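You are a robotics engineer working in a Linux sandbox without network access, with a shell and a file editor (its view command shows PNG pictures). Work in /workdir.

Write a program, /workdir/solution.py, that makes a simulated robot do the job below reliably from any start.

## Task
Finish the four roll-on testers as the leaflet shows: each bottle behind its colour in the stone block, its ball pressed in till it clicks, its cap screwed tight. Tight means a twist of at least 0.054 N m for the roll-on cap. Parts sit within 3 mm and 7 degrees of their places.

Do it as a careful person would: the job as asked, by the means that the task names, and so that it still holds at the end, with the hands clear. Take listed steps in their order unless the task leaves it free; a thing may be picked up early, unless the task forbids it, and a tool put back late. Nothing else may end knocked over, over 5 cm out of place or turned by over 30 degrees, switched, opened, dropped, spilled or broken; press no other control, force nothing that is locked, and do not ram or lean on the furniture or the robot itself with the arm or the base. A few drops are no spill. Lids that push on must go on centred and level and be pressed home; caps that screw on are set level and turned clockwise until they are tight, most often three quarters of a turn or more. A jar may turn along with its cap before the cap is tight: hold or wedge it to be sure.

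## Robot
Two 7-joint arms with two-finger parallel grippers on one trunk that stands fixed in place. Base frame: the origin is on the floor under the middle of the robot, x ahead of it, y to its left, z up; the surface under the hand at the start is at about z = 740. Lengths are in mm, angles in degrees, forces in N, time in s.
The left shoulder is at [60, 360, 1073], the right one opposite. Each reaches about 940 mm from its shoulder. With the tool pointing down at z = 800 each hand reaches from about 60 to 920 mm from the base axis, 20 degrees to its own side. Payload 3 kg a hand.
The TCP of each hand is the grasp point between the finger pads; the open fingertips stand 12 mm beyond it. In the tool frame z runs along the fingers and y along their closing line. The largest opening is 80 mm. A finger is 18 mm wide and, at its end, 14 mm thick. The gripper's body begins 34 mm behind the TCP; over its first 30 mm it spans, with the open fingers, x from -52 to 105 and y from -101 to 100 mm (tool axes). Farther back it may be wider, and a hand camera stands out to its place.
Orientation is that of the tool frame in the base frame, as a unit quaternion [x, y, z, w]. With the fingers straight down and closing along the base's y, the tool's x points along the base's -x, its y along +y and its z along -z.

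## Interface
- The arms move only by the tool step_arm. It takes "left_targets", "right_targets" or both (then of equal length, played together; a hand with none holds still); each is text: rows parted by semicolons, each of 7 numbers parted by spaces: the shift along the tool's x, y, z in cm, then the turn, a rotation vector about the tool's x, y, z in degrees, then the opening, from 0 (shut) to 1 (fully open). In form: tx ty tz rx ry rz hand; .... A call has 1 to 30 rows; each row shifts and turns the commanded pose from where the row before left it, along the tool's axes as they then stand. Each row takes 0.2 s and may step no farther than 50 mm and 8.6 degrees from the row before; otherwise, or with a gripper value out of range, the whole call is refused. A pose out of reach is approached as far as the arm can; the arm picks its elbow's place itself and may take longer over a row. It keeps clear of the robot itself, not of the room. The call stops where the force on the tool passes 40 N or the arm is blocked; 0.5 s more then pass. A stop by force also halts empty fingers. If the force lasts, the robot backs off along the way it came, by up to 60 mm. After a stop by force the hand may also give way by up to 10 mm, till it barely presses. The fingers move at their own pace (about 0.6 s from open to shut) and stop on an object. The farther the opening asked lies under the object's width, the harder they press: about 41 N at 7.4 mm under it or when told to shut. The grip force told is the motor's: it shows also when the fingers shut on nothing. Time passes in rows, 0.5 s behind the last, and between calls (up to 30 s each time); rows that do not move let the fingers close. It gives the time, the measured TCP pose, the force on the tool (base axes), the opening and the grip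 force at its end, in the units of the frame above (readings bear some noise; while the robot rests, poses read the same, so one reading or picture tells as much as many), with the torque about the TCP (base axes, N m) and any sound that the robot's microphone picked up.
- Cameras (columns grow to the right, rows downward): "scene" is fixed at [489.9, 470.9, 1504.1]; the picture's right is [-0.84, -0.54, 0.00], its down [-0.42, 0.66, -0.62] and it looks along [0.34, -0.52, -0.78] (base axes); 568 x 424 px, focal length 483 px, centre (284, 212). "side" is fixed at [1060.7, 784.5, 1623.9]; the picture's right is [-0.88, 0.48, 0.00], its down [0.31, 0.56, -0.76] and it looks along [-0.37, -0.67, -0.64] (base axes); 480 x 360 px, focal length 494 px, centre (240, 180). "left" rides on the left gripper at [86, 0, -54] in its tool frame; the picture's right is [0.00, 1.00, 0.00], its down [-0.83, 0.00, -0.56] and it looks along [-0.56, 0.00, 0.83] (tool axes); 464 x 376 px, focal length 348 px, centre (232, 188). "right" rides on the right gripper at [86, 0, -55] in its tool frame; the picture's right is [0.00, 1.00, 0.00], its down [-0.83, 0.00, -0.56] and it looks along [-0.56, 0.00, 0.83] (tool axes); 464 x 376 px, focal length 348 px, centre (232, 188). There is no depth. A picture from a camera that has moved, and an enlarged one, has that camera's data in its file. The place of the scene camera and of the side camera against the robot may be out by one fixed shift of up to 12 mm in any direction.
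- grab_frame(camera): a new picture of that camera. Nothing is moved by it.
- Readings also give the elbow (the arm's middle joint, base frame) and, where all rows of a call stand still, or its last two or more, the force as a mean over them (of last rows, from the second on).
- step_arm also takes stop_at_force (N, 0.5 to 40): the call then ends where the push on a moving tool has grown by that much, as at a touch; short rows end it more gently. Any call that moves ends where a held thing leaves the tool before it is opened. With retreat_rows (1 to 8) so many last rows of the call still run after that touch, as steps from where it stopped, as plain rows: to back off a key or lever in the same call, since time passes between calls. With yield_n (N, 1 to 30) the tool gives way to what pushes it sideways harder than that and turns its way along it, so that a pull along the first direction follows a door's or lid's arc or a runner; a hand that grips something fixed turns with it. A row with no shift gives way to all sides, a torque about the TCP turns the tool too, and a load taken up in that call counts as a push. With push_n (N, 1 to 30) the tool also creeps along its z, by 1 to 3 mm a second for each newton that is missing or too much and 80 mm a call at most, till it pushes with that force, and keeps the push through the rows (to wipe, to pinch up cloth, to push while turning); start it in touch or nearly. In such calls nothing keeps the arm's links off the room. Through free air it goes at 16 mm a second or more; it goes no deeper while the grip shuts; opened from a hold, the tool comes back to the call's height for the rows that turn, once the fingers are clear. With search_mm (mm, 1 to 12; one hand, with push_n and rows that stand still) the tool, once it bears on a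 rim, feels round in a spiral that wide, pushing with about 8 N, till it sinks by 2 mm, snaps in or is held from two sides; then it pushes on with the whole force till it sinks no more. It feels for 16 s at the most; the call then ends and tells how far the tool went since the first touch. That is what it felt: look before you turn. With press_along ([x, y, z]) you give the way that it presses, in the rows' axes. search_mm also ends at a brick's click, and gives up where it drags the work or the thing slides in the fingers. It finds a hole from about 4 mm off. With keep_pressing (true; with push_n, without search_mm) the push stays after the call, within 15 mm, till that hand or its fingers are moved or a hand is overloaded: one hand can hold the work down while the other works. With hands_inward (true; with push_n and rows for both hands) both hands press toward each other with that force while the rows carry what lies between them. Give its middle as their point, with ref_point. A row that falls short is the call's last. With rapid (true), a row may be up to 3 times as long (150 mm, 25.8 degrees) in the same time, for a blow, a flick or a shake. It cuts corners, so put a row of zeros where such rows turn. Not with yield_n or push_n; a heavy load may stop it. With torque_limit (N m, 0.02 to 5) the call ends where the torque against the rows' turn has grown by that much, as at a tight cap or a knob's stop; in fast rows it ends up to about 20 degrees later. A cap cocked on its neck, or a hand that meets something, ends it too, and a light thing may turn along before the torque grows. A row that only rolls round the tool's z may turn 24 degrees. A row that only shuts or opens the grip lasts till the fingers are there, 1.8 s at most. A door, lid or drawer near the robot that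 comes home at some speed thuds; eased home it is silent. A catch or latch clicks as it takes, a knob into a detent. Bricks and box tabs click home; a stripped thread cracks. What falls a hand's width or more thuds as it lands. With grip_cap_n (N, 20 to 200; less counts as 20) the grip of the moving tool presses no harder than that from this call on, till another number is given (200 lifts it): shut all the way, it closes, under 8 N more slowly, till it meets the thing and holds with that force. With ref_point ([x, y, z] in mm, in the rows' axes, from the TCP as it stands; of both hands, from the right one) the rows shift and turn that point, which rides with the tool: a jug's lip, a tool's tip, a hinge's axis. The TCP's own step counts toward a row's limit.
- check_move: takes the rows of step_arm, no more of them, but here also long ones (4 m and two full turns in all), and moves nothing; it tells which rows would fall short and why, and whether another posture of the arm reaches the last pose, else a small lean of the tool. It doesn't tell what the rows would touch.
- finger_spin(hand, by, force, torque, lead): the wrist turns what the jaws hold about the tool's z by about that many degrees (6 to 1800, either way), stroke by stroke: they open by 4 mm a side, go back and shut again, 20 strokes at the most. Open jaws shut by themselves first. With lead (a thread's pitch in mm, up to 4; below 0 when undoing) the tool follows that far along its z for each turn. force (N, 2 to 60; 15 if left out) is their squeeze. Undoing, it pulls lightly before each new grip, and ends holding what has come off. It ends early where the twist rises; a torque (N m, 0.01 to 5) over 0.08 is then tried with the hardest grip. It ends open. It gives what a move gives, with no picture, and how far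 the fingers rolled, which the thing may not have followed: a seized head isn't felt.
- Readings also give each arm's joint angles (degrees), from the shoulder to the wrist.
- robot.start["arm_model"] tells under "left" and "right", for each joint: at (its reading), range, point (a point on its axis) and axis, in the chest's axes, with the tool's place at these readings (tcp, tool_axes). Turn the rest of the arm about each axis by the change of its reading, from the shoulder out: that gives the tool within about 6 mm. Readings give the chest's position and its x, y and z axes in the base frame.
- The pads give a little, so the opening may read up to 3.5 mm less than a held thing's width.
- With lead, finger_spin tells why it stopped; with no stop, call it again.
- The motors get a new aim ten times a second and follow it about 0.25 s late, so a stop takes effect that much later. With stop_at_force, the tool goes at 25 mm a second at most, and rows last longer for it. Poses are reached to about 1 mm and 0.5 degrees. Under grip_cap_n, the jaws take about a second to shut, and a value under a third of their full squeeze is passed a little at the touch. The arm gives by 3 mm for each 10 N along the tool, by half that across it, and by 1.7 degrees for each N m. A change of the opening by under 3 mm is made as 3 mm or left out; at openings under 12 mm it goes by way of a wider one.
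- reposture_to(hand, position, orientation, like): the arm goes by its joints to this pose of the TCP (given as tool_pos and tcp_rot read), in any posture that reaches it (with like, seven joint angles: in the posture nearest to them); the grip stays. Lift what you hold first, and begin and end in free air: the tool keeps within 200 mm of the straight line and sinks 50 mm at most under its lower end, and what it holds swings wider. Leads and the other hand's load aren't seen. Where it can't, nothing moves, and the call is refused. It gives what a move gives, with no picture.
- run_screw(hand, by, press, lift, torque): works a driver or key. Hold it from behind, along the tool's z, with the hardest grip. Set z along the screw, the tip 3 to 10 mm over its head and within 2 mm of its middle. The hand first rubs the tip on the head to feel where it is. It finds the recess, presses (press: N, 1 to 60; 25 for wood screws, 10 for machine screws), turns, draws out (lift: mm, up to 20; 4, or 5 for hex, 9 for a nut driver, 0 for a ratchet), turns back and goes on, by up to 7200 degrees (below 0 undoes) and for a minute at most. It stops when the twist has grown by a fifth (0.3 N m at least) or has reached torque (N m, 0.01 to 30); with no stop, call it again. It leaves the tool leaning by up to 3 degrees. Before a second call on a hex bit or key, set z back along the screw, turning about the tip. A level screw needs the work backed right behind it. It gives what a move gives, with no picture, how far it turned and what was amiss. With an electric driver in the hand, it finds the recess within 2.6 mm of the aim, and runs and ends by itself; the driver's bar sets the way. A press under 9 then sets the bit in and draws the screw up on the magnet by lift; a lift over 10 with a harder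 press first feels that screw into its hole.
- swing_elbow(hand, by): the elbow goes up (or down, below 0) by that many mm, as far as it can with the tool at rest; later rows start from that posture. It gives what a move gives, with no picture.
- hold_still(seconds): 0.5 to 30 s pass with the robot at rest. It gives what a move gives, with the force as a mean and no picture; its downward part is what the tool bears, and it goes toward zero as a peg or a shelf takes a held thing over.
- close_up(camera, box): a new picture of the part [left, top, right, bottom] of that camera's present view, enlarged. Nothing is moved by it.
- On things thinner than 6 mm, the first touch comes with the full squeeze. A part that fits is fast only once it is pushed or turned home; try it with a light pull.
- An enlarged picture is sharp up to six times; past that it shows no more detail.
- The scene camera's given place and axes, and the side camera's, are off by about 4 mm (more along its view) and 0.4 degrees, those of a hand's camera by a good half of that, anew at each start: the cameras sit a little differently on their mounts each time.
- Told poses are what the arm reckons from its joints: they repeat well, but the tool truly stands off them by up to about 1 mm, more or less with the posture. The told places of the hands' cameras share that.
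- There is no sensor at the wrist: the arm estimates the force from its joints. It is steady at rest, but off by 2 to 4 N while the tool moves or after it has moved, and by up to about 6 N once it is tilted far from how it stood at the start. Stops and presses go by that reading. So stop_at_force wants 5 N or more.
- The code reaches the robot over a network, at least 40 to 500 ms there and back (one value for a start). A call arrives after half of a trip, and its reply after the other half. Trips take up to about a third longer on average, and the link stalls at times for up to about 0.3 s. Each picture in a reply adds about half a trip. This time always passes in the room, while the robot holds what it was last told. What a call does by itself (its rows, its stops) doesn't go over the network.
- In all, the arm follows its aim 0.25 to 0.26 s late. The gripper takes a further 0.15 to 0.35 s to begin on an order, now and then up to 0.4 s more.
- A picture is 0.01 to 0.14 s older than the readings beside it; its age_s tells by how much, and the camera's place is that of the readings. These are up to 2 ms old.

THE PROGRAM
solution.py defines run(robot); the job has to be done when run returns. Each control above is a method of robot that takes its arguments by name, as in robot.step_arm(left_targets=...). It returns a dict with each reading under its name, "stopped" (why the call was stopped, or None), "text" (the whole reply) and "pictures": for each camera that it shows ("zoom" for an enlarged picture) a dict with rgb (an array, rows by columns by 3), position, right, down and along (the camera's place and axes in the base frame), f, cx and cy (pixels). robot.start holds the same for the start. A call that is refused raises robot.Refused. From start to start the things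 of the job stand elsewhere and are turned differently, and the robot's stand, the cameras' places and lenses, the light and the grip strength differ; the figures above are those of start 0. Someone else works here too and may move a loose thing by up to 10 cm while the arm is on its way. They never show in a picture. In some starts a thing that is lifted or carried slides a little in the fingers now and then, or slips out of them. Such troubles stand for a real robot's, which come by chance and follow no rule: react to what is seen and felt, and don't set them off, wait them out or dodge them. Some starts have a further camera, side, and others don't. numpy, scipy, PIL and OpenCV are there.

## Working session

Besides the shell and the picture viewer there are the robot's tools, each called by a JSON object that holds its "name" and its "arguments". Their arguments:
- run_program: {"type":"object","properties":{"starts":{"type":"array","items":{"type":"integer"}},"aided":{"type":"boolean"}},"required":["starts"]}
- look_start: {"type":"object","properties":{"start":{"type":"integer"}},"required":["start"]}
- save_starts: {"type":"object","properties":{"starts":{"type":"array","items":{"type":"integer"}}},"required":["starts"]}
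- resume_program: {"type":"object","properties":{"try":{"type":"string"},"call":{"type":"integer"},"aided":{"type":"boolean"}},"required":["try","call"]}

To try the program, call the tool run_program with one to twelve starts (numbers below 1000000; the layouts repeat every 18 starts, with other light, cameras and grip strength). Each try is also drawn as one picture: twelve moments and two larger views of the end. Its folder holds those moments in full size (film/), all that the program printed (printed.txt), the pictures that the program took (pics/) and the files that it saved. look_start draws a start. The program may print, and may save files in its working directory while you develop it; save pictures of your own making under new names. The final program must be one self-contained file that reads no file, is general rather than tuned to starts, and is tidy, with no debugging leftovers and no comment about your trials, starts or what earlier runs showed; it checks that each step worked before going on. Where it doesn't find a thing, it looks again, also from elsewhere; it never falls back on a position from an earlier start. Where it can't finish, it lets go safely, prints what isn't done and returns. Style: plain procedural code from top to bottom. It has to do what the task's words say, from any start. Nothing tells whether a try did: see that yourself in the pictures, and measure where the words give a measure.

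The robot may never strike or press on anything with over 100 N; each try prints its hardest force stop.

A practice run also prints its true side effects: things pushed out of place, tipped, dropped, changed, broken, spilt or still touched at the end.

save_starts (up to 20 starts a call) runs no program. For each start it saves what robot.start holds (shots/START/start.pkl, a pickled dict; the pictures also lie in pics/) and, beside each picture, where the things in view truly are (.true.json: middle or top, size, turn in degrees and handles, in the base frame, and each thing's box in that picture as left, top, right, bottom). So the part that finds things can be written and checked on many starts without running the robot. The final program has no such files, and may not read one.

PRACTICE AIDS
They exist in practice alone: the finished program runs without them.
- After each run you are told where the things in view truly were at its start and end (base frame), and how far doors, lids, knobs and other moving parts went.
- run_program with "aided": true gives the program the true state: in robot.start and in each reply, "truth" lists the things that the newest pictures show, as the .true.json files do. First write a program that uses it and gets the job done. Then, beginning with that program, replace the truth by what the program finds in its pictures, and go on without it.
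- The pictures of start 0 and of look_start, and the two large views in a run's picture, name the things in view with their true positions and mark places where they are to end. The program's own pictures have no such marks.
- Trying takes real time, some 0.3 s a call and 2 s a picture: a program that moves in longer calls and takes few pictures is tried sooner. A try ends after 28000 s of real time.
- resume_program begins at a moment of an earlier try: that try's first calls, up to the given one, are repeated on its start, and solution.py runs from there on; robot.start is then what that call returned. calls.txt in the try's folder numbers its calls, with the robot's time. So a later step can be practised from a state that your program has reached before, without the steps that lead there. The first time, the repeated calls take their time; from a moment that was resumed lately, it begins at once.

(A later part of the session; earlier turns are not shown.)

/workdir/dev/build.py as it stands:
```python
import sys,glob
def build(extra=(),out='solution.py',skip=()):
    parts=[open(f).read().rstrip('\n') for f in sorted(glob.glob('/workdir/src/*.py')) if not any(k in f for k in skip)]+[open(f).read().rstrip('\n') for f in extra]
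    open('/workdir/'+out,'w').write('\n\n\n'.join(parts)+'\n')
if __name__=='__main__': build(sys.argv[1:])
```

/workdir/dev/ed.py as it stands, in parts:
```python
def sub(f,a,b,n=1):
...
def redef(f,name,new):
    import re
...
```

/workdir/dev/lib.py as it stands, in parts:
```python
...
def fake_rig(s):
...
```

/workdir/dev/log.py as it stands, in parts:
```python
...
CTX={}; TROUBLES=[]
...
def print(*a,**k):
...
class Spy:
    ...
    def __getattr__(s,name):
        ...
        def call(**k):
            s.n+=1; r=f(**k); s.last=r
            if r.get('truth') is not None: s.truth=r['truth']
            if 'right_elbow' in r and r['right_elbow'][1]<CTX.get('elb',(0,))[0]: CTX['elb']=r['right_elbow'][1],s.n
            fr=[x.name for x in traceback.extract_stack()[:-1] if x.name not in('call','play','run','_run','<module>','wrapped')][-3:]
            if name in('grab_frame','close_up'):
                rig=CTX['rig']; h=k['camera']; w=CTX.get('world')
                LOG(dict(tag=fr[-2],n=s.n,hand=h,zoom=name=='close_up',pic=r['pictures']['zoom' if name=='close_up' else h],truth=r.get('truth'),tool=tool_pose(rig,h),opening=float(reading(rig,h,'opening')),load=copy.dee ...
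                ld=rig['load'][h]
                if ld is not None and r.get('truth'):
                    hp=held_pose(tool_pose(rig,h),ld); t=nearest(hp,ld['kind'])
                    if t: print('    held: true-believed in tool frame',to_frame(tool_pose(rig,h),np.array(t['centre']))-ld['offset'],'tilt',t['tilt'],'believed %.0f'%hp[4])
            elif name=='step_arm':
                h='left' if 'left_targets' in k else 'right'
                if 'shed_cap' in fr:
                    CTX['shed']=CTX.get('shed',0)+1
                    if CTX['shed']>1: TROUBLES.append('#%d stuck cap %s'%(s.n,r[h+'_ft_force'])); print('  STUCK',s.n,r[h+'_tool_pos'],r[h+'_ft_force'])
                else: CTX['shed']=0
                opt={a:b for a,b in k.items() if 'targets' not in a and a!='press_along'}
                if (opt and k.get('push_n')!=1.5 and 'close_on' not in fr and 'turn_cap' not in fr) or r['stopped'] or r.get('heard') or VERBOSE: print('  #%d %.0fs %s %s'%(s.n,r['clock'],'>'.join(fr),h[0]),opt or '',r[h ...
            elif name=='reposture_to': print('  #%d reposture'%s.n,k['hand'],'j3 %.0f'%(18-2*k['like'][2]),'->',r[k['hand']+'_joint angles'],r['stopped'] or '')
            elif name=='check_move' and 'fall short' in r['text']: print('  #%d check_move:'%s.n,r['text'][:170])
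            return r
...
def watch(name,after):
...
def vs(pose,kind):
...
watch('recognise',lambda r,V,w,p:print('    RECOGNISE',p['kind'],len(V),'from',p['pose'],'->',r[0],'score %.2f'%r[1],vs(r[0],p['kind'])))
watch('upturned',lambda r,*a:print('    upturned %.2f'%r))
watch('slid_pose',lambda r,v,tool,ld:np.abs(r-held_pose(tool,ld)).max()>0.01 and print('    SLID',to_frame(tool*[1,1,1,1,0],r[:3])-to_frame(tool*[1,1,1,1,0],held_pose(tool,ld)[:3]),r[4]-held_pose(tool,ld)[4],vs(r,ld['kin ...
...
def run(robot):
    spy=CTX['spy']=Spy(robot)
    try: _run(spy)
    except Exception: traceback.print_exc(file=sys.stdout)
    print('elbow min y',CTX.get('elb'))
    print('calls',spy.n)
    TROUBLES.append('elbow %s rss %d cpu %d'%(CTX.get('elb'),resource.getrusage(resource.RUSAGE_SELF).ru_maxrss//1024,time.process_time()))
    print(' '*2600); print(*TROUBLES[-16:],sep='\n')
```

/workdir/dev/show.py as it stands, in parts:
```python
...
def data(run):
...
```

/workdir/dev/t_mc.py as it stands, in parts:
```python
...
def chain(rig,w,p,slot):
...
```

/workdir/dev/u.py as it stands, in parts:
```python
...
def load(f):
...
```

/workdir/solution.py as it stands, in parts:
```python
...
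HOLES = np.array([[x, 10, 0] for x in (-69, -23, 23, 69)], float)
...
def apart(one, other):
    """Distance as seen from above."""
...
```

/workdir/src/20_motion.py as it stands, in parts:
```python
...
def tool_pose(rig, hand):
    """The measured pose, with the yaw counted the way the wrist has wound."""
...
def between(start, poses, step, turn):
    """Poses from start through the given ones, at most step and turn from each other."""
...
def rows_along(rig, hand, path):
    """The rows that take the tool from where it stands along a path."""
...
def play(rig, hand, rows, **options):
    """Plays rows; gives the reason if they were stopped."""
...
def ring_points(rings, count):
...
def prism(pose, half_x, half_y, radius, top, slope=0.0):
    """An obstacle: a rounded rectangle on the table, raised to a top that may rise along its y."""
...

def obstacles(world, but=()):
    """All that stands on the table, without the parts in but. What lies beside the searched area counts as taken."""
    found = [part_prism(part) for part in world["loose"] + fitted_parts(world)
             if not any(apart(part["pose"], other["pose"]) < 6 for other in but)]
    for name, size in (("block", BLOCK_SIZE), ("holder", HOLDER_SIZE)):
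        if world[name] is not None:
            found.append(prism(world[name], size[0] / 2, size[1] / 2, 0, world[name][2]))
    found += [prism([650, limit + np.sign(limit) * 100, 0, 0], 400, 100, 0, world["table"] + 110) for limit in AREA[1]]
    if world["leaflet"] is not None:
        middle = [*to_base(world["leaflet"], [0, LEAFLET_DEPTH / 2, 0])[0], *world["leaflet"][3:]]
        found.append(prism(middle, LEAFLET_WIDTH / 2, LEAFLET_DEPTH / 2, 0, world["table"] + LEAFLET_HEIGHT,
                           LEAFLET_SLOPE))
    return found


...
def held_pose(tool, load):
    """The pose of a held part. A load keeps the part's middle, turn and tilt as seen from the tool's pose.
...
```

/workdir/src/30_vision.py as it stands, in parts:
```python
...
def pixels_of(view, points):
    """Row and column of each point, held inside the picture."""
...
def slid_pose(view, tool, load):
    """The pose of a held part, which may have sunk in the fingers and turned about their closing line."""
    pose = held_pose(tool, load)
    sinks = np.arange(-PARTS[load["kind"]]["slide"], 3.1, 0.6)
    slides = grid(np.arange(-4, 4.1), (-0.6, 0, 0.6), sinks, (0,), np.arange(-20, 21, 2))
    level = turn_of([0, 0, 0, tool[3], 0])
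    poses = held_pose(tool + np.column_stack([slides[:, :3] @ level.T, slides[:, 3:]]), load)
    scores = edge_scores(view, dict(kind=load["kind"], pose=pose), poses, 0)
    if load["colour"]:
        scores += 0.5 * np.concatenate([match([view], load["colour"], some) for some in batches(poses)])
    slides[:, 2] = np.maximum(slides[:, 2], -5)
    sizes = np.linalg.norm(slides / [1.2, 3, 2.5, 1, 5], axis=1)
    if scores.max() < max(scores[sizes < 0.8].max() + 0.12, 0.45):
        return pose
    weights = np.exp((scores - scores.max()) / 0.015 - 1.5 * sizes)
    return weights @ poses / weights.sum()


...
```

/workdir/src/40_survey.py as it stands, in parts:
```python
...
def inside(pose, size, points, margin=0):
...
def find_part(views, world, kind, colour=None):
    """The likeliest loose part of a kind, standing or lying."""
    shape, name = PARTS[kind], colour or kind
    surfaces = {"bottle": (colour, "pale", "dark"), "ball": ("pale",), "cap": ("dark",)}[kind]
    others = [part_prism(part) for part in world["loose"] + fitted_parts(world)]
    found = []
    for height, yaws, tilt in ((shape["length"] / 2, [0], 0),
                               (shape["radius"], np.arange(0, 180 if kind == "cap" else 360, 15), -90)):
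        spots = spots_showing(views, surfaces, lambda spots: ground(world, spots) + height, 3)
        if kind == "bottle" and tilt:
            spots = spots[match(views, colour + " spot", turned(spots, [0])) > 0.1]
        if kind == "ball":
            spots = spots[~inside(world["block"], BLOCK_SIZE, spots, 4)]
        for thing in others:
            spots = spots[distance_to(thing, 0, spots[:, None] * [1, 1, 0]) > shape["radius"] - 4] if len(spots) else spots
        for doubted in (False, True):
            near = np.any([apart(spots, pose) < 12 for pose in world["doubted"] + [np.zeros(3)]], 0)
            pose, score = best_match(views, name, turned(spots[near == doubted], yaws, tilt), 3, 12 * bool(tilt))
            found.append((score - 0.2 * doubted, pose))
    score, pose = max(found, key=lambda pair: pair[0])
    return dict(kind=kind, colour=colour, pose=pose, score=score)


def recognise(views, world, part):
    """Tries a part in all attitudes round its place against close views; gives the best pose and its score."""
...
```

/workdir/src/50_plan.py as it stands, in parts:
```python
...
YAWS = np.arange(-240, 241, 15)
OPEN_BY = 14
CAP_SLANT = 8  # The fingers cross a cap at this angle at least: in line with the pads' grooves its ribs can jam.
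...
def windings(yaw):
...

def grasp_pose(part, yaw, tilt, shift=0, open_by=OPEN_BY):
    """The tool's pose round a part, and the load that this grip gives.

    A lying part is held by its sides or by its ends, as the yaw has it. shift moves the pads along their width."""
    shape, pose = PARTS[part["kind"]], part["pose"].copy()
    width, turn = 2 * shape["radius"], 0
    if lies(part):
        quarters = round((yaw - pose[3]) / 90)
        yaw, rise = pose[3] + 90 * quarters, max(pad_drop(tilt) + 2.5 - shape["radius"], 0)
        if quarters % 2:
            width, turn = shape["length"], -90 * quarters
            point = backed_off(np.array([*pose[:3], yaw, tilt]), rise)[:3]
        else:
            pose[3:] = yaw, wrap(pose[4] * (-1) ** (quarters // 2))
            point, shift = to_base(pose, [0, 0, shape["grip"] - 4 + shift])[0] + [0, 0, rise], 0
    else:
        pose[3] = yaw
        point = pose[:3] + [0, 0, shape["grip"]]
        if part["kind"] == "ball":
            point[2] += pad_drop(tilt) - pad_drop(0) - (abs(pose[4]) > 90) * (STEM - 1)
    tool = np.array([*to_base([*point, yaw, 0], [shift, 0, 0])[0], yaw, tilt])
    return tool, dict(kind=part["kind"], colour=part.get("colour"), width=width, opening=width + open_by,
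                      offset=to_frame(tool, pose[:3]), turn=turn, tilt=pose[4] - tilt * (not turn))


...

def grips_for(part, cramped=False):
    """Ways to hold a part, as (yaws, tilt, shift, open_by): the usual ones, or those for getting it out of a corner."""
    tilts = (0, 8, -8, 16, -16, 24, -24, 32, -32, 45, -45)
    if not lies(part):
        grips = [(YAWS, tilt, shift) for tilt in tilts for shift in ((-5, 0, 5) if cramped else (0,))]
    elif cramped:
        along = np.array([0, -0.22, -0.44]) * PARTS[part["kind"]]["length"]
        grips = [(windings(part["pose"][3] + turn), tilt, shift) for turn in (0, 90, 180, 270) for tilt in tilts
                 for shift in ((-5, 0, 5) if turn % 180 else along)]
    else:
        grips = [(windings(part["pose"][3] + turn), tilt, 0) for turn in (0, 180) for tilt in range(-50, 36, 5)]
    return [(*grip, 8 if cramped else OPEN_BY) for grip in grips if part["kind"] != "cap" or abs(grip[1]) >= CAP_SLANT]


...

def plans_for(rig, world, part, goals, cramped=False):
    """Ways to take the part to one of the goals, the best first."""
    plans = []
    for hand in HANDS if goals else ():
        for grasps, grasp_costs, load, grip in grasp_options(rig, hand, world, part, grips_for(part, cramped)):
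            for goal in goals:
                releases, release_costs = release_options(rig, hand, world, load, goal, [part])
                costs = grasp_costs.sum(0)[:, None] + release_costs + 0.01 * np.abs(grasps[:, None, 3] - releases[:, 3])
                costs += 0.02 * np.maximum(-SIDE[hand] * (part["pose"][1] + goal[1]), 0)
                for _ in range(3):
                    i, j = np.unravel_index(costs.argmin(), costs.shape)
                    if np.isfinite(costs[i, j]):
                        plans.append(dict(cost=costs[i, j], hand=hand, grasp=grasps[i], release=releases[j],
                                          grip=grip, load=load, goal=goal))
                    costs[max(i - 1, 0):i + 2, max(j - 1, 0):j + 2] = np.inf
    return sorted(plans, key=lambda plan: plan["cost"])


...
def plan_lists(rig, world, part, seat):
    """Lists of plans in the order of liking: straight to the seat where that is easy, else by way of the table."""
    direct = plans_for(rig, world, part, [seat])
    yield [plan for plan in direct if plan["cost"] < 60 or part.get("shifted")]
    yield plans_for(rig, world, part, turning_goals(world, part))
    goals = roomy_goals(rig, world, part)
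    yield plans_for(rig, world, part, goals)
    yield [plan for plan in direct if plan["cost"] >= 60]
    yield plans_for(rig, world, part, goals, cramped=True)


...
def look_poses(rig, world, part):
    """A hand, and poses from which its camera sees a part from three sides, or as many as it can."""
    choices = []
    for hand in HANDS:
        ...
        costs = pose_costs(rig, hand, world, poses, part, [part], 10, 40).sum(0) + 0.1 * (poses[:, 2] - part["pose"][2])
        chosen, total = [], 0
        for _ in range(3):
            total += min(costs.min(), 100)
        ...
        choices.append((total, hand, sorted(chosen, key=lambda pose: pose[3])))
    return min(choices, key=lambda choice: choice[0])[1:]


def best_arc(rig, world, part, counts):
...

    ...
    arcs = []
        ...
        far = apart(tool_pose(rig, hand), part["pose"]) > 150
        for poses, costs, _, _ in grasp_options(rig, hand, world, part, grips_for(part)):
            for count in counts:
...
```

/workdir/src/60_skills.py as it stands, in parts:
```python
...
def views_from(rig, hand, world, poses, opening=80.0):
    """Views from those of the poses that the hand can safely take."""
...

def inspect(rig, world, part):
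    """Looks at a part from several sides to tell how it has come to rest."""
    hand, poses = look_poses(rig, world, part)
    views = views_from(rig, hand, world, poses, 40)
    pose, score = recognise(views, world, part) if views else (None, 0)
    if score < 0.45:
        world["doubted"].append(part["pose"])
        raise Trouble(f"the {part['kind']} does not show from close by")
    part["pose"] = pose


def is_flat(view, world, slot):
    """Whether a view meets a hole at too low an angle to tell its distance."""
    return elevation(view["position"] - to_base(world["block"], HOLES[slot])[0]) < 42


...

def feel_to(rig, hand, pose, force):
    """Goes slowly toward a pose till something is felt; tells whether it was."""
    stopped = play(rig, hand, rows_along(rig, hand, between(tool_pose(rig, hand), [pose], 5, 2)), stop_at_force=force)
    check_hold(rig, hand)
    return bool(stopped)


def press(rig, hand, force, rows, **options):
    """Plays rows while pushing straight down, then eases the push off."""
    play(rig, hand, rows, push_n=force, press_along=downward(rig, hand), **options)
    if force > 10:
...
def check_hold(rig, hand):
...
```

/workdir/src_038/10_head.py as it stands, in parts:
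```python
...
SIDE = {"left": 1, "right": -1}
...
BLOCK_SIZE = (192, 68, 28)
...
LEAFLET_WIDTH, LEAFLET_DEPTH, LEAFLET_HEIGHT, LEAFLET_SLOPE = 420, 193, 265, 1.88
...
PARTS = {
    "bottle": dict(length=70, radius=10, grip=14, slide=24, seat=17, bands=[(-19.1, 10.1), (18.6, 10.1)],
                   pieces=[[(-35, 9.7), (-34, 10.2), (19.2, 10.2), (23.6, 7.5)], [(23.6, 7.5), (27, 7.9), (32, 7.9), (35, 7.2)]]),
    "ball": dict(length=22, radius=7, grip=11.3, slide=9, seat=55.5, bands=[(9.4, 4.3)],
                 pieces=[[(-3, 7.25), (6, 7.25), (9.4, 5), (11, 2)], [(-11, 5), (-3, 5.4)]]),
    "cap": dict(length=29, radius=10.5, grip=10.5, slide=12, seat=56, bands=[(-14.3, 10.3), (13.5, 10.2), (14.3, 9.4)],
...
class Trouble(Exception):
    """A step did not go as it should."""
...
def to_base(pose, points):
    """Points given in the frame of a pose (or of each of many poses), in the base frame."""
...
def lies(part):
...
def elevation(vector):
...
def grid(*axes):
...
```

```bash
cd /workdir/dev; python3 - <<'E'
from ed import *
redef('60_skills.py','feel_to','''
def feel_to(rig, hand, pose, force):
    """Goes slowly toward a pose till something is felt; tells whether it was. An early stop has to come twice."""
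    for _ in range(2):
        stopped = play(rig, hand, rows_along(rig, hand, between(tool_pose(rig, hand), [pose], 5, 2)), stop_at_force=force)
        check_hold(rig, hand)
        if not stopped or np.linalg.norm((tool_pose(rig, hand) - pose)[:3]) < 11:
            break
    return bool(stopped)
''')
sub('30_vision.py','''    """The pose of a held part, which may have sunk in the fingers and turned about their closing line."""
    pose = held_pose(tool, load)
    sinks = np.arange(-PARTS[load["kind"]]["slide"], 3.1, 0.6)
''','''    """The pose of a held part, which may have sunk in the fingers and turned about their closing line.

    Seen from over its end, it does not show how far it has sunk."""
    pose = held_pose(tool, load)
    end_on = elevation(view["position"] - pose[:3]) > 62
    sinks = (0,) if end_on else np.arange(-PARTS[load["kind"]]["slide"], 3.1, 0.6)
''')
s=open('/workdir/src/30_vision.py').read()
s+='''

def on_its_head(views, pose):
    """Whether a standing ball shows the plain end of its stem on top, and not the steel that mirrors the room."""
    top = pose[:3] + ring_points([(10.3, radius) for radius in (1, 2, 2.8)], 24)
    return np.median([np.log(view["rgb"][pixels_of(view, top)].mean(1) + 20).std() for view in views]) < 0.06
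'''
open('/workdir/src/30_vision.py','w').write(s)
redef('60_skills.py','inspect','''
def inspect(rig, world, part):
    """Looks at a part from several sides to tell how it has come to rest."""
    views = []
    for hand, poses in look_poses(rig, world, part):
        if len(views) < 2:
            views += views_from(rig, hand, world, poses, 40)
    pose, score = recognise(views, world, part) if views else (None, 0)
    if score < 0.65:
        world["doubted"].append(part["pose"])
        raise Trouble(f"the {part['kind']} does not show from close by")
    part["pose"] = pose
    if part["kind"] == "ball" and not lies(part):
        pose[4] = 180 * on_its_head(views, pose)
''')
sub('50_plan.py','"""A hand, and poses from which its camera sees a part from three sides, or as many as it can."""','"""Each hand, the handier one first, with poses from which its camera sees a part from up to three sides."""')
sub('50_plan.py','chosen, total = [], 0','chosen, total = [], -0.1 * SIDE[hand] * part["pose"][1]')
sub('50_plan.py','return min(choices, key=lambda choice: choice[0])[1:]','return [choice[1:] for choice in sorted(choices, key=lambda choice: choice[0])]')
# leaflet footprint
sub('20_motion.py','''        middle = [*to_base(world["leaflet"], [0, LEAFLET_DEPTH / 2, 0])[0], *world["leaflet"][3:]]
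        found.append(prism(middle, LEAFLET_WIDTH / 2, LEAFLET_DEPTH / 2, 0, world["table"] + LEAFLET_HEIGHT,
                           LEAFLET_SLOPE))
''','''        found.append(prism(leaflet_middle(world), LEAFLET_WIDTH / 2, LEAFLET_DEPTH / 2, 0,
                           world["table"] + LEAFLET_HEIGHT, LEAFLET_SLOPE))
''')
sub('20_motion.py','def obstacles(','''def leaflet_middle(world):
    return np.array([*to_base(world["leaflet"], [0, LEAFLET_DEPTH / 2, 0])[0], *world["leaflet"][3:]])


def obstacles(''')
sub('40_survey.py','''            spots = spots[~inside(world["block"], BLOCK_SIZE, spots, 4)]
''','''            spots = spots[~inside(world["block"], BLOCK_SIZE, spots, 4)]
        if world["leaflet"] is not None:
            spots = spots[~inside(leaflet_middle(world), (LEAFLET_WIDTH + 16, LEAFLET_DEPTH), spots, 4)]
''')
# skew
sub('50_plan.py','shift=0, open_by=OPEN_BY):','shift=0, open_by=OPEN_BY, skew=0):')
sub('50_plan.py','''    A lying part is held by its sides or by its ends, as the yaw has it. shift moves the pads along their width."""
    shape, pose = PARTS[part["kind"]], part["pose"].copy()
''','''    A lying part is held by its sides or by its ends, as the yaw has it. shift moves the pads along their width;
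    skew is the angle by which the fingers turn the part as they shut."""
    shape, pose = PARTS[part["kind"]], part["pose"] + [0, 0, 0, skew, 0]
''')
redef('50_plan.py','grips_for','''
def usual_grips(part):
    """Ways to hold a part, each as the tool's yaws followed by the further arguments of grasp_pose."""
    if lies(part):
        grips = [(windings(part["pose"][3] + turn), tilt) for turn in (0, 180) for tilt in range(-50, 36, 5)]
    else:
        grips = [(YAWS, tilt) for tilt in TILTS]
    return [grip for grip in grips if part["kind"] != "cap" or abs(grip[1]) >= CAP_SLANT]


def cramped_grips(part):
    """Ways to get a part out of a corner, with the fingers less open and off its middle."""
    if not lies(part):
        return [(*grip, shift, 8) for grip in usual_grips(part) for shift in (-5, 0, 5)]
    along = np.array([0, -0.22, -0.44]) * PARTS[part["kind"]]["length"]
    return [(windings(part["pose"][3] + turn), tilt, shift, 8) for turn in (0, 90, 180, 270) for tilt in TILTS
            for shift in ((-5, 0, 5) if turn % 180 else along) if part["kind"] != "cap" or tilt]


def skewed_grips(part):
    """Ways to take a lying part with the fingers askew to it."""
    return [(yaws + skew, tilt, shift, open_by + 6, skew) for yaws, tilt, shift, open_by in cramped_grips(part)
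            for skew in (-22, 22) if lies(part)]
''')
sub('50_plan.py','OPEN_BY = 14','TILTS = (0, 8, -8, 16, -16, 24, -24, 32, -32, 45, -45)\nOPEN_BY = 14')
sub('50_plan.py','def plans_for(rig, world, part, goals, cramped=False):','def plans_for(rig, world, part, goals, grips=usual_grips):')
sub('50_plan.py','grips_for(part, cramped)','grips(part)')
sub('50_plan.py','grips_for(part)','usual_grips(part)')
sub('50_plan.py','''    yield plans_for(rig, world, part, goals, cramped=True)
''','''    yield plans_for(rig, world, part, goals, cramped_grips)
    yield plans_for(rig, world, part, goals, skewed_grips)
''')
E
grep -n 'grips_for\|cramped' ../src/*.py; cat t_mc.py; sed -n 1,40p t_mc2.py
```

```text
../src/50_plan.py:110:def cramped_grips(part):
../src/50_plan.py:121:    return [(yaws + skew, tilt, shift, open_by + 6, skew) for yaws, tilt, shift, open_by in cramped_grips(part)
../src/50_plan.py:217:    yield plans_for(rig, world, part, goals, cramped_grips)
from show import *
import lib,copy,random
from t_room import top
lib.park=lambda *a:None; lib.can_reach=lambda *a:True
def chain(rig,w,p,slot):
    o=''; seat=seat_pose(w,slot,p['kind']); w=dict(w)
    try:
        for _ in range(4):
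            P=choose_plan(rig,w,p,seat); o+='%s c%.0f g%.0f/%.0f %s%s r%.0f/%.0f'%(P['hand'][0],P['cost'],*P['grasp'][3:],'ENDS' if P['load']['turn'] else '',P['grip'][1:] if P['grip'][2]<10 else '',*P['release'][3:])
            if P['goal'] is seat: return True,o
            o+=' > '; g=P['goal'].copy()
            if g[4]%90: g[2]=740+PARTS[p['kind']]['radius']; g[3]=P['release'][3]; g[4]=90*np.sign(g[4])
            q=dict(p,pose=g,shifted=True); w['loose']=[x for x in w['loose'] if x is not p]+[q]; p=q
    except Trouble as e: o+='NONE'
    return False,o
if __name__=='__main__':
    for s,w,p,slot in pickle.load(open('/tmp/cases.pkl','rb')):
        t=time.process_time(); print(s,p['kind'],p['pose'],chain(fake_rig(s),w,p,slot),'%.0fs'%(time.process_time()-t))
from t_mc import *
def gap(w,p):
    sh=PARTS[p['kind']]; L=sh['length']/2; r=sh['radius']
    if lies(p): pts=to_base([*p['pose'][:4],0],[[x,y,0] for x in np.linspace(-L,L,12) for y in(-r,r)]+[[x,0,0] for x in(-L,L)])
    else: pts=p['pose'][:3]+ring_points([(0,r)],16)
    pts=pts.copy(); pts[:,2]=742
    G=[(distance_to(t,740,pts[None])[0],k,t) for k,t in enumerate(obstacles(w,[]))]
    return min(G,key=lambda g:g[0])
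def stage(s,kind,slot,later):
    w=true_world(truth(s)); w['bare']=grid(np.arange(330,960,25),np.arange(-520,470,25),(740,)); K=list(PARTS); src=None
    for k in K[:K.index(kind)+1]:
        for j in range(4):
            if k==kind and j>slot and not later: break
            c=[p for p in w['loose'] if p['kind']==k and p['colour'] in(None,COLOURS[j])]
            p=min(c,key=lambda p:apart(p['pose'],seat_pose(w,j,k))) if c else None
            w['loose']=[q for q in w['loose'] if q is not p]
            if (k,j)==(kind,slot): src=p
            else: w['stacks'][j][k]=0
    return w,src
def sample(rnd):
    while True:
        s=rnd.randrange(18); kind=rnd.choice(list(PARTS)); slot=rnd.randrange(4); w,src=stage(s,kind,slot,False)
        if src is None or w['leaflet'] is None or w['holder'] is None: continue
        sh=PARTS[kind]; f=rnd.random(); xy=src['pose'][:2]*(1-f)+seat_pose(w,slot,kind)[:2]*f+[rnd.gauss(0,20),rnd.gauss(0,20)]
        lying=rnd.random()<0.6
        p=dict(src,pose=np.array([*xy,740+(sh['radius'] if lying else sh['length']/2),rnd.uniform(-180,180)*lying,-90 if lying else 180*(kind=='ball')],float))
        if gap(w,p)[0]<0.3: continue
        if lying:
            d=turn_of([0,0,0,p['pose'][3],0])[:,1]
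            for _ in range(int(rnd.uniform(0,120))):
                q=dict(p,pose=p['pose']+[*d,0,0]); g,_,t=gap(w,q)
                if g<0.3:
                    if not t['radius'] and rnd.random()<0.6:
                        for turn in range(90):
                            a=(p['pose'][3]-t['pose'][3]+45)%90-45
                            if abs(a)<1.5: break
                            q=dict(p,pose=p['pose']+[0,0,0,-np.sign(a),0])
                            if gap(w,q)[0]<0.3: break
                            p=q
                            for _ in range(2):
```

```bash
cd /workdir/dev; sed -i "s/P\['grip'\]\[1:\] if P\['grip'\]\[2\]<10 else ''/P['grip'][1:] or ''/" t_mc.py; sed -n 40,70p t_mc2.py; cat t_mc3.py
```

```text
                            for _ in range(2):
                                q=dict(p,pose=p['pose']+[*d*0.5,0,0])
                                if gap(w,q)[0]>=0.3: p=q
                    break
                p=q
        return s,slot,p
if __name__=='__main__':
    rnd=random.Random(int(sys.argv[1])); bad=[]; N=int(sys.argv[2])
    for i in range(N):
        s,slot,p=sample(rnd); rig=fake_rig(s)
        for later in (False,True):
            w,_=stage(s,p['kind'],slot,later); w['loose'].append(p); ok,o=chain(rig,w,p,slot)
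            if ok: break
        print(i,s,slot,p['kind'],p['pose'].round(),ok,'later' if later else '',o.replace('np.float64',''),flush=True)
        if not ok: bad.append((s,w,p,slot))
    pickle.dump(bad,open('/tmp/bad%s.pkl'%sys.argv[1],'wb')); print(len(bad),'of',N)
from t_mc import *
B=pickle.load(open('/tmp/bad1.pkl','rb'))+pickle.load(open('/tmp/bad2.pkl','rb')); ims=[]
for s,w,p,slot in B:
    ok,o=chain(fake_rig(s),w,p,slot); print(s,p['kind'],p['pose'],ok,o)
    if not ok: ims.append(top(w,p))
mont(ims,3,scale=0.8)
```

```bash
cd /workdir/dev; time python3 t_mc3.py; python3 - <<'E'
from t_mc import *
L=data('039_start12')['log']
e=[e for e in L if 340<e['n']<350][-1]; w=dict(e['world']); rig=fake_rig(12); w['bare']=grid(np.arange(330,960,25),np.arange(-520,470,25),(740,))
part=[p for p in w['loose'] if p['kind']=='ball' and lies(p)][0]; part['pose']=np.array([653.4,52.5,747,115,-90.])
t=time.process_time(); print(chain(rig,w,part,2),time.process_time()-t)
E
```

```text
16 ball [707.81 -62.17 751.     0.   180.  ] True l c13 g-210/-8  r-165/-8 > l c27 g60/24  r0/-46 > r c50 g180/-35  r-30/55
7 ball [635.73 -78.08 751.     0.   180.  ] True r c58 g75/24  r75/-46 > r c4 g75/0  r180/0 > r c28 g0/-35  r-15/55
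11 cap [521.67  -7.56 750.5   43.78 -90.  ] True r c41 g66/24 [np.float64(-12.76), 14, 22] r0/24 > l c46 g0/-40  r-135/50
4 cap [679.16 -37.55 750.5   47.18 -90.  ] True r c26 g-65/-45 ENDS[5, 14, -22] r-60/0 > r c65 g30/-50  r90/40
16 ball [637.75 -63.17 747.   110.63 -90.  ] False NONE
16 ball [704.76 -26.35 751.    -0.   180.  ] True r c33 g135/0  r60/0 > l c26 g60/24  r0/-46 > r c44 g180/-40  r-45/50
6 cap [631.09 -72.49 754.5    0.     0.  ] False NONE
1 ball [ 671.12 -124.09  747.    182.9   -90.  ] False NONE
13 cap [675.54  32.97 750.5   20.27 -90.  ] True r c22 g132/16 ENDS[-5, 14, 22] r90/0 > l c69 g0/-50  r15/40
(True, 'r c22 g93/16 [np.float64(-9.68), 14, -22] r0/16 > l c49 g0/-45  r-105/45') 20.982508146999997
real	3m9.935s
user	3m8.961s
sys	0m0.371s
```

```bash
cd /workdir; sed -i 's/^DROPS=.*/DROPS=dict(bottle=1,ball=2,cap=1)/' dev/inj.py; python3 - <<'E'
s=open('/workdir/dev/log.py').read()
s=s.replace("watch('upturned'","watch('on_its_head',lambda r,V,p:print('    ON HEAD',r,vs(p,'ball')))\nwatch('upturned'",1)
s=s.replace("    TROUBLES.append('elbow","    TROUBLES.append('balls '+str(sorted(BALLS.values())))\n    TROUBLES.append('elbow")
s=s.replace("            if r.get('truth') is not None: s.truth=r['truth']\n","""            if r.get('truth') is not None:
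                s.truth=r['truth']; w=CTX.get('world')
                for t in s.truth:
                    if t['name']=='roller ball' and t['centre'][2]>815 and w and w['block'] is not None:
                        d=apart(to_base(w['block'],HOLES),np.array(t['centre']))
                        if d.min()<4 and t['centre'][2]<832: BALLS[int(d.argmin())]=(t['centre'][2],t['tilt'])
""").replace("CTX={};","CTX={}; BALLS={};")
open('/workdir/dev/log.py','w').write(s)
E
python3 dev/build.py dev/tw.py dev/log.py dev/inj.py; python3 -c "import ast;ast.parse(open('solution.py').read())"
```

```text
(no output)
```

{"name": "run_program", "arguments": {"starts": [0,2,4,5,7,10], "aided": true}}

```text
start 0: the program ran to its end; ended at 1880 s after 1108 calls; force stops 0; side effects: none; picture: runs/040_start0/film.png
truly, at the start (base frame, mm): stone tester block middle [747.0, -18.0, 754.0], turned 163.0 degrees; lavender roll-on bottle middle [591.0, 225.0, 775.0], turned -124.0 degrees; mint roll-on bottle middle [668.0, 86.0, 775.0], turned 167.0 degrees; calendula roll-on bottle middle [820.0, 174.0, 775.0], turned -43.0 degrees; rose roll-on bottle middle [677.0, 146.0, 775.0], turned -85.0 degrees; roller ball middle [794.0, -127.0, 765.0], turned -95.0 degrees; roll-on cap middle [729.0, -119.0, 754.0], turned -89.0 degrees; roller ball middle [790.0, -172.0, 765.0], turned -95.0 degrees; roll-on cap middle [715.0, -171.0, 754.0], turned -114.0 degrees; roller ball middle [786.0, -217.0, 765.0], turned -95.0 degrees; roll-on cap middle [602.0, 21.0, 750.0], turned -34.0 degrees; roller ball middle [783.0, -262.0, 765.0], turned -95.0 degrees; roll-on cap middle [575.0, -85.0, 750.0], turned -116.0 degrees; roller ball holder middle [788.0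, -194.0, 751.0], turned -95.0 degrees
truly, at the end (base frame, mm): stone tester block middle [747.0, -17.0, 754.0], turned 163.0 degrees; lavender roll-on bottle middle [810.0, -47.0, 785.0], turned 110.0 degrees; mint roll-on bottle middle [766.0, -34.0, 785.0], turned -124.0 degrees; calendula roll-on bottle middle [722.0, -20.0, 785.0], turned -174.0 degrees; rose roll-on bottle middle [678.0, -7.0, 785.0], turned -97.0 degrees; roller ball middle [678.0, -7.0, 823.0], turned 150.0 degrees; roll-on cap middle [678.0, -7.0, 824.0], turned 51.0 degrees; roller ball middle [766.0, -34.0, 823.0], turned -25.0 degrees; roll-on cap middle [810.0, -47.0, 824.0], turned 143.0 degrees; roll-on cap middle [766.0, -34.0, 824.0], turned -38.0 degrees; roller ball middle [810.0, -47.0, 823.0], turned 179.0 degrees; roll-on cap middle [722.0, -20.0, 824.0], turned 4.0 degrees
                                                                                                                                                                                                                                                                                                                                                                                                                                                                                                                                                                                                                                                                                                                                                                                                                                                                                                                                                                                                                                                                                                                                                                                                                                                                                                                                                                                                                                                                                                                                                                          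                                                                                                                                                                                                                                                                                                                                                                                                                                   
#140 INJECT drop bottle at [677.1  65.4 870.2 -15.    0. ]
#142 pink tester, bottle: injected
#241 INJECT drop ball at [ 796.2 -104.5  857.1   46.4   16. ]
#243 purple tester, ball: injected
#355 INJECT drop ball at [697.8 -56.6 867.1  15.   -0. ]
#357 pink tester, ball: injected
#494 purple tester, ball: the ball does not go into its place
#622 INJECT drop cap at [ 720.7 -163.2  852.8   43.    16.2]
#624 purple tester, cap: injected
#1108 All four testers are finished.
balls [(823.0, 0), (823.0, 0), (823.0, 0), (823.0, 0)]
elbow (-426.0, 652) rss 199 cpu 170

start 2: the program ran to its end; ended at 1777 s after 989 calls; force stops 0; side effects: none; picture: runs/040_start2/film.png
truly, at the start (base frame, mm): stone tester block middle [659.0, -34.0, 754.0], turned 10.0 degrees; lavender roll-on bottle middle [692.0, 174.0, 775.0], turned -111.0 degrees; mint roll-on bottle middle [691.0, 81.0, 775.0], turned -100.0 degrees; calendula roll-on bottle middle [549.0, 161.0, 775.0], turned -78.0 degrees; rose roll-on bottle middle [685.0, 238.0, 775.0], turned -58.0 degrees; roller ball middle [736.0, -173.0, 765.0], turned -91.0 degrees; roll-on cap middle [606.0, -113.0, 754.0], turned -86.0 degrees; roller ball middle [735.0, -218.0, 765.0], turned -91.0 degrees; roll-on cap middle [558.0, -170.0, 754.0], turned -69.0 degrees; roller ball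 middle [734.0, -263.0, 765.0], turned -91.0 degrees; roll-on cap middle [481.0, -152.0, 750.0], turned 99.0 degrees; roller ball middle [733.0, -308.0, 765.0], turned -91.0 degrees; roll-on cap middle [677.0, -185.0, 754.0], turned -117.0 degrees; roller ball holder middle [735.0, -241.0, 751.0], turned -91.0 degrees; ginger pill bottle middle [712.0, 511.0, 775.0], turned -79.0 degrees; juniper spray bottle middle [778.0, 511.0, 786.0], turned -101.0 degrees
truly, at the end (base frame, mm): stone tester block middle [659.0, -34.0, 754.0], turned 10.0 degrees; lavender roll-on bottle middle [589.0, -36.0, 785.0], turned 138.0 degrees; mint roll-on bottle middle [635.0, -28.0, 785.0], turned -100.0 degrees; calendula roll-on bottle middle [680.0, -21.0, 785.0], turned 150.0 degrees; rose roll-on bottle middle [725.0, -13.0, 785.0], turned -170.0 degrees; roller ball middle [589.0, -36.0, 823.0], turned 131.0 degrees; roll-on cap middle [589.0, -36.0, 824.0], turned 88.0 degrees; roller ball middle [684.0, -167.0, 747.0], turned -106.0 degrees; roll-on cap middle [568.0, -156.0, 754.0], turned -67.0 degrees; roller ball middle [680.0, -21.0, 823.0], turned 124.0 degrees; roll-on cap middle [725.0, -13.0, 824.0], turned 172.0 degrees; roller ball middle [716.0, -114.0, 747.0], turned 176.0 degrees; roll-on cap middle [680.0, -21.0, 824.0], turned 61.0 degrees; sage spray bottle middle [580.0, 511.0, 786.0], turned -90.0 degrees
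                                                                                                                                                                                                                                                                                                                                                                                                                                                                                                                                                                                                                                                                                                                                                                                                                                                                                                                                                                                                                                                                                                                                                                                                                                                                                                                                                                                                                                                                                                                                                                                                                                                                                                                                                                           
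#115 orange tester, bottle: injected
#273 INJECT drop ball at [ 680.8 -114.8  861.1   51.9   -0.2]
#275 green tester, ball: injected
#324 INJECT drop ball at [ 728.9 -128.   862.5   -9.3    0. ]
#326 pink tester, ball: injected
#366 green tester, ball: no hand has room to take the ball
#489 green tester, ball: no hand has room to take the ball
#525 green tester, ball: no hand has room to take the ball
#563 green tester, ball: no hand has room to take the ball
#599 green tester, ball: no hand has room to take the ball
#639 green tester, ball: no hand has room to take the ball
#835 INJECT drop cap at [ 581.9 -148.   889.7   32.3    8. ]
#837 pink tester, cap: injected
#989 Not done: green ball, green cap
balls [(823.0, 0), (823.0, 0), (828.0, 65)]
elbow (-426.1, 865) rss 184 cpu 303

start 4: the program ran to its end; ended at 1347 s after 829 calls; force stops 1, the hardest at 40 N; side effects: none; picture: runs/040_start4/film.png
truly, at the start (base frame, mm): stone tester block middle [642.0, 69.0, 754.0], turned -63.0 degrees; lavender roll-on bottle middle [535.0, 261.0, 775.0], turned -96.0 degrees; mint roll-on bottle middle [765.0, 143.0, 775.0], turned -107.0 degrees; calendula roll-on bottle middle [512.0, 86.0, 775.0], turned -65.0 degrees; rose roll-on bottle middle [557.0, 308.0, 775.0], turned -22.0 degrees; roller ball middle [767.0, -92.0, 765.0], turned -87.0 degrees; roll-on cap middle [526.0, 18.0, 754.0], turned -77.0 degrees; roller ball middle [770.0, -137.0, 765.0], turned -87.0 degrees; roll-on cap middle [672.0, -165.0, 754.0], turned -60.0 degrees; roller ball middle [773.0, -182.0, 765.0], turned -87.0 degrees; roll-on cap middle [599.0, -124.0, 750.0], turned -92.0 degrees; roller ball middle [775.0, -227.0, 765.0], turned -87.0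 degrees; roll-on cap middle [503.0, -104.0, 754.0], turned -61.0 degrees; roller ball holder middle [771.0, -159.0, 751.0], turned -87.0 degrees; roll-on tester leaflet middle [939.0, 101.0, 873.0], turned -83.0 degrees
truly, at the end (base frame, mm): stone tester block middle [643.0, 69.0, 754.0], turned -63.0 degrees; lavender roll-on bottle middle [620.0, 135.0, 785.0], turned 66.0 degrees; mint roll-on bottle middle [641.0, 94.0, 785.0], turned 174.0 degrees; calendula roll-on bottle middle [661.0, 52.0, 785.0], turned -173.0 degrees; rose roll-on bottle middle [682.0, 11.0, 785.0], turned -140.0 degrees; roller ball middle [620.0, 135.0, 823.0], turned 165.0 degrees; roll-on cap middle [620.0, 135.0, 824.0], turned 162.0 degrees; roll-on cap middle [661.0, 52.0, 824.0], turned -22.0 degrees; roll-on cap middle [682.0, 11.0, 824.0], turned -179.0 degrees; roll-on cap middle [641.0, 94.0, 824.0], turned -170.0 degrees
                                                                                                                                                                                                                                                                                                                                                                                                                                                                                                                                                                                                                                                                                                                                                                                                                                                                                                                                                                                                                                                                                                                                                                                                                                                                                                                                                                                                                                                                                                                    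                                                                                                                                                                                                                                                                                                                                                                                                                                                                                                                         
#104 INJECT drop bottle at [739.6 131.9 870.4 -29.7  -0. ]
#106 green tester, bottle: injected
#233 INJECT drop ball at [723.8 -52.9 870.8  80.4   0.2]
#235 green tester, ball: injected
#286 INJECT drop ball at [ 764.9 -201.7  852.7  -30.2   -0.1]
#288 pink tester, ball: injected
#601 INJECT drop cap at [ 671.4 -156.2  890.4   32.5    7.9]
#603 orange tester, cap: injected
#691 stuck cap [0.3, 1.0, 2.1]
#829 All four testers are finished.
balls [(823.0, 0), (823.0, 0), (823.0, 0), (823.0, 0)]
elbow (-424.1, 208) rss 184 cpu 128

start 5: the program ran to its end; ended at 1513 s after 909 calls; force stops 0; side effects: none; picture: runs/040_start5/film.png
truly, at the start (base frame, mm): stone tester block middle [572.0, 31.0, 754.0], turned 159.0 degrees; lavender roll-on bottle middle [535.0, 312.0, 775.0], turned -154.0 degrees; mint roll-on bottle middle [666.0, 190.0, 775.0], turned 96.0 degrees; calendula roll-on bottle middle [635.0, 150.0, 775.0], turned -78.0 degrees; rose roll-on bottle middle [752.0, 156.0, 775.0], turned -51.0 degrees; roller ball middle [781.0, -8.0, 765.0], turned -93.0 degrees; roll-on cap middle [720.0, 14.0, 754.0], turned -95.0 degrees; roller ball middle [779.0, -53.0, 765.0], turned -93.0 degrees; roll-on cap middle [672.0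, -165.0, 754.0], turned -120.0 degrees; roller ball middle [777.0, -98.0, 765.0], turned -93.0 degrees; roll-on cap middle [540.0, -125.0, 754.0], turned -84.0 degrees; roller ball middle [775.0, -143.0, 765.0], turned -93.0 degrees; roll-on cap middle [705.0, -245.0, 750.0], turned 160.0 degrees
truly, at the end (base frame, mm): stone tester block middle [572.0, 31.0, 754.0], turned 159.0 degrees; lavender roll-on bottle middle [633.0, -3.0, 785.0], turned 84.0 degrees; mint roll-on bottle middle [590.0, 13.0, 785.0], turned 7.0 degrees; calendula roll-on bottle middle [547.0, 30.0, 785.0], turned 37.0 degrees; rose roll-on bottle middle [504.0, 46.0, 785.0], turned -165.0 degrees; roller ball middle [633.0, -3.0, 823.0], turned -48.0 degrees; roll-on cap middle [633.0, -3.0, 824.0], turned -94.0 degrees; roller ball middle [590.0, 13.0, 823.0], turned 122.0 degrees; roll-on cap middle [547.0, 30.0, 824.0], turned -149.0 degrees; roller ball middle [547.0, 30.0, 823.0], turned 37.0 degrees; roll-on cap middle [590.0, 13.0, 824.0], turned 131.0 degrees; roller ball middle [504.0, 46.0, 823.0], turned 30.0 degrees; roll-on cap middle [504.0, 46.0, 824.0], turned 35.0 degrees; hawthorn spray bottle middle [596.0, 627.0, 786.0], turned -68.0 degrees
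                                                                                                                                                                                                                                                                                                                                                                                                                                                                                                                                                                                                                                                                                                                                                                                                                                                                                                                                                                                                                                                                                                                                                                                                                                                                                                                                                                                                                                                                                                                                                                                                                                                                                                                                                                                                                                                                                                                                                                                                                                                                                 
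#105 INJECT drop bottle at [644.8 141.7 910.1  17.6   0. ]
#107 green tester, bottle: injected
#263 INJECT drop ball at [692.5  -7.  862.8  28.2  16. ]
#265 purple tester, ball: injected
#340 INJECT drop ball at [ 763.7 -133.8  890.1   15.1   -0. ]
#342 pink tester, ball: injected
#650 INJECT drop cap at [610.3 -73.1 890.1   8.    8.2]
#652 orange tester, cap: injected
#909 All four testers are finished.
balls [(823.0, 0), (823.0, 0), (823.0, 0), (823.0, 0)]
elbow (-424.0, 25) rss 184 cpu 162

start 7: the program ran to its end; ended at 1572 s after 896 calls; force stops 0; side effects: none; picture: runs/040_start7/film.png
truly, at the start (base frame, mm): stone tester block middle [599.0, 65.0, 754.0], turned -20.0 degrees; lavender roll-on bottle middle [483.0, 232.0, 775.0], turned -142.0 degrees; mint roll-on bottle middle [620.0, 238.0, 775.0], turned -95.0 degrees; calendula roll-on bottle middle [680.0, 223.0, 775.0], turned -52.0 degrees; rose roll-on bottle middle [702.0, 334.0, 775.0], turned 87.0 degrees; roller ball middle [678.0, -163.0, 765.0], turned -91.0 degrees; roll-on cap middle [636.0, -110.0, 750.0], turned 95.0 degrees; roller ball middle [677.0, -208.0, 765.0], turned -91.0 degrees; roll-on cap middle [688.0, -45.0, 754.0], turned -77.0 degrees; roller ball middle [677.0, -253.0, 765.0], turned -91.0 degrees; roll-on cap middle [503.0, -53.0, 754.0], turned -80.0 degrees; roller ball middle [676.0, -298.0, 765.0], turned -91.0 degrees; roll-on cap middle [458.0, -186.0, 754.0], turned -87.0 degrees; roller ball holder middle [677.0, -230.0, 751.0], turned -91.0 degrees; roll-on tester leaflet middle [852.0, 46.0, 873.0], turned -94.0 degrees
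truly, at the end (base frame, mm): stone tester block middle [599.0, 65.0, 754.0], turned -20.0 degrees; lavender roll-on bottle middle [537.0, 99.0, 785.0], turned 86.0 degrees; mint roll-on bottle middle [580.0, 83.0, 785.0], turned 115.0 degrees; calendula roll-on bottle middle [623.0, 67.0, 785.0], turned 80.0 degrees; rose roll-on bottle middle [667.0, 51.0, 785.0], turned -143.0 degrees; roll-on cap middle [667.0, 51.0, 824.0], turned 70.0 degrees; roll-on cap middle [580.0, 83.0, 824.0], turned -150.0 degrees; roller ball middle [623.0, 67.0, 823.0], turned -19.0 degrees; roll-on cap middle [537.0, 99.0, 824.0], turned 145.0 degrees; roller ball middle [667.0, 51.0, 823.0], turned 29.0 degrees; roll-on cap middle [623.0, 67.0, 824.0], turned 53.0 degrees; sage spray bottle middle [530.0, 561.0, 786.0], turned -90.0 degrees; nettle dropper bottle middle [596.0, 561.0, 791.0], turned -112.0 degrees; cayenne pill bottle middle [530.0, 627.0, 775.0], turned -101.0 degrees; roller ball holder middle [677.0, -230.0, 751.0], turned -91.0 degrees; ginger pill bottle middle [662.0, 561.0, 775.0], turned -79.0 degrees
                                                                                                                                                                                                                                                                                                                                                                                                                                                                                                                                                                                                                                                                                                                                                                                                                                                                                                                                                                                                                                                                                                                                                                                                                                                                                                                  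                                                                                                                                                                                                                                                                                                                                                                                                                                                                                                                                                                                                                                                                                           
#139 INJECT drop bottle at [691.1 249.9 870.3 -23.7   0.1]
#141 pink tester, bottle: injected
#263 INJECT drop ball at [ 656.3 -120.8  853.7   40.3   -0.3]
#265 purple tester, ball: injected
#297 INJECT drop ball at [ 652.5 -130.8  855.8   44.2    0. ]
#299 green tester, ball: injected
#395 purple tester, ball: the ball is not in the fingers
#671 INJECT drop cap at [ 512.  -109.1  862.   114.3    7.8]
#673 orange tester, cap: injected
#896 All four testers are finished.
balls [(823.0, 0), (823.0, 0), (823.0, 0), (823.0, 0)]
elbow (-442.1, 661) rss 184 cpu 144

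start 10: the program ran to its end; ended at 1699 s after 975 calls; force stops 0; side effects: none; picture: runs/040_start10/film.png
truly, at the start (base frame, mm): stone tester block middle [538.0, 113.0, 754.0], turned -154.0 degrees; lavender roll-on bottle middle [669.0, 324.0, 775.0], turned -128.0 degrees; mint roll-on bottle middle [708.0, 134.0, 775.0], turned -112.0 degrees; calendula roll-on bottle middle [677.0, 94.0, 775.0], turned -85.0 degrees; rose roll-on bottle middle [566.0, 271.0, 775.0], turned -30.0 degrees; roller ball middle [699.0, -66.0, 765.0], turned -68.0 degrees; roll-on cap middle [603.0, 11.0, 754.0], turned -77.0 degrees; roller ball middle [716.0, -107.0, 765.0], turned -68.0 degrees; roll-on cap middle [626.0, -123.0, 754.0], turned -101.0 degrees; roller ball middle [733.0, -149.0, 765.0], turned -68.0 degrees; roll-on cap middle [462.0, -118.0, 754.0], turned -112.0 degrees; roller ball middle [750.0, -191.0, 765.0], turned -68.0 degrees; roll-on cap middle [642.0, -200.0, 750.0], turned -67.0 degrees; roller ball holder middle [724.0, -128.0, 751.0], turned -68.0 degrees; nettle dropper bottle middle [596.0, 561.0, 791.0], turned -112.0 degrees; ginger pill bottle middle [662.0, 561.0, 775.0], turned -79.0 degrees
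truly, at the end (base frame, mm): stone tester block middle [538.0, 113.0, 754.0], turned -154.0 degrees; lavender roll-on bottle middle [604.0, 134.0, 785.0], turned 103.0 degrees; mint roll-on bottle middle [563.0, 114.0, 785.0], turned -61.0 degrees; calendula roll-on bottle middle [521.0, 94.0, 785.0], turned 144.0 degrees; rose roll-on bottle middle [480.0, 73.0, 785.0], turned -136.0 degrees; roller ball middle [604.0, 134.0, 823.0], turned 156.0 degrees; roll-on cap middle [604.0, 134.0, 824.0], turned -173.0 degrees; roller ball middle [563.0, 114.0, 823.0], turned -116.0 degrees; roll-on cap middle [563.0, 114.0, 824.0], turned 127.0 degrees; roller ball middle [521.0, 94.0, 823.0], turned 146.0 degrees; roll-on cap middle [521.0, 94.0, 824.0], turned 139.0 degrees; roller ball middle [480.0, 73.0, 823.0], turned -174.0 degrees; roll-on cap middle [480.0, 73.0, 824.0], turned 29.0 degrees; sage spray bottle middle [530.0, 561.0, 786.0], turned -90.0 degrees; nettle dropper bottle middle [596.0, 561.0, 791.0], turned -112.0 degrees; cayenne pill bottle middle [530.0, 627.0, 775.0], turned -101.0 degrees
                                                                                                                                                                                                                                                                                                                                                                                                                                                                                                                                                                                                                                                                                                                                                                                                                                                                                                                                                                                                                                                                                                                                                                                                                                                                                                                     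                                                                                                                                                                                                                                                                                                                                                                                                                                                                                                                                                                                                                                     
#98 INJECT drop bottle at [614.1 120.2 909.5  35.3  -0.1]
#100 green tester, bottle: injected
#241 INJECT drop ball at [630.1  78.8 864.8  -8.3   0. ]
#243 purple tester, ball: injected
#278 INJECT drop ball at [653.7 -18.2 857.9 126.6   0.1]
#280 green tester, ball: injected
#422 green tester, ball: the ball does not show from close by
#530 green tester, ball: the ball does not go into its place
#765 INJECT drop cap at [490.   -4.1 869.9   6.9   8.1]
#767 orange tester, cap: injected
#975 All four testers are finished.
balls [(823.0, 0), (823.0, 0), (823.0, 0), (823.0, 0)]
elbow (-430.9, 791) rss 184 cpu 174
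```

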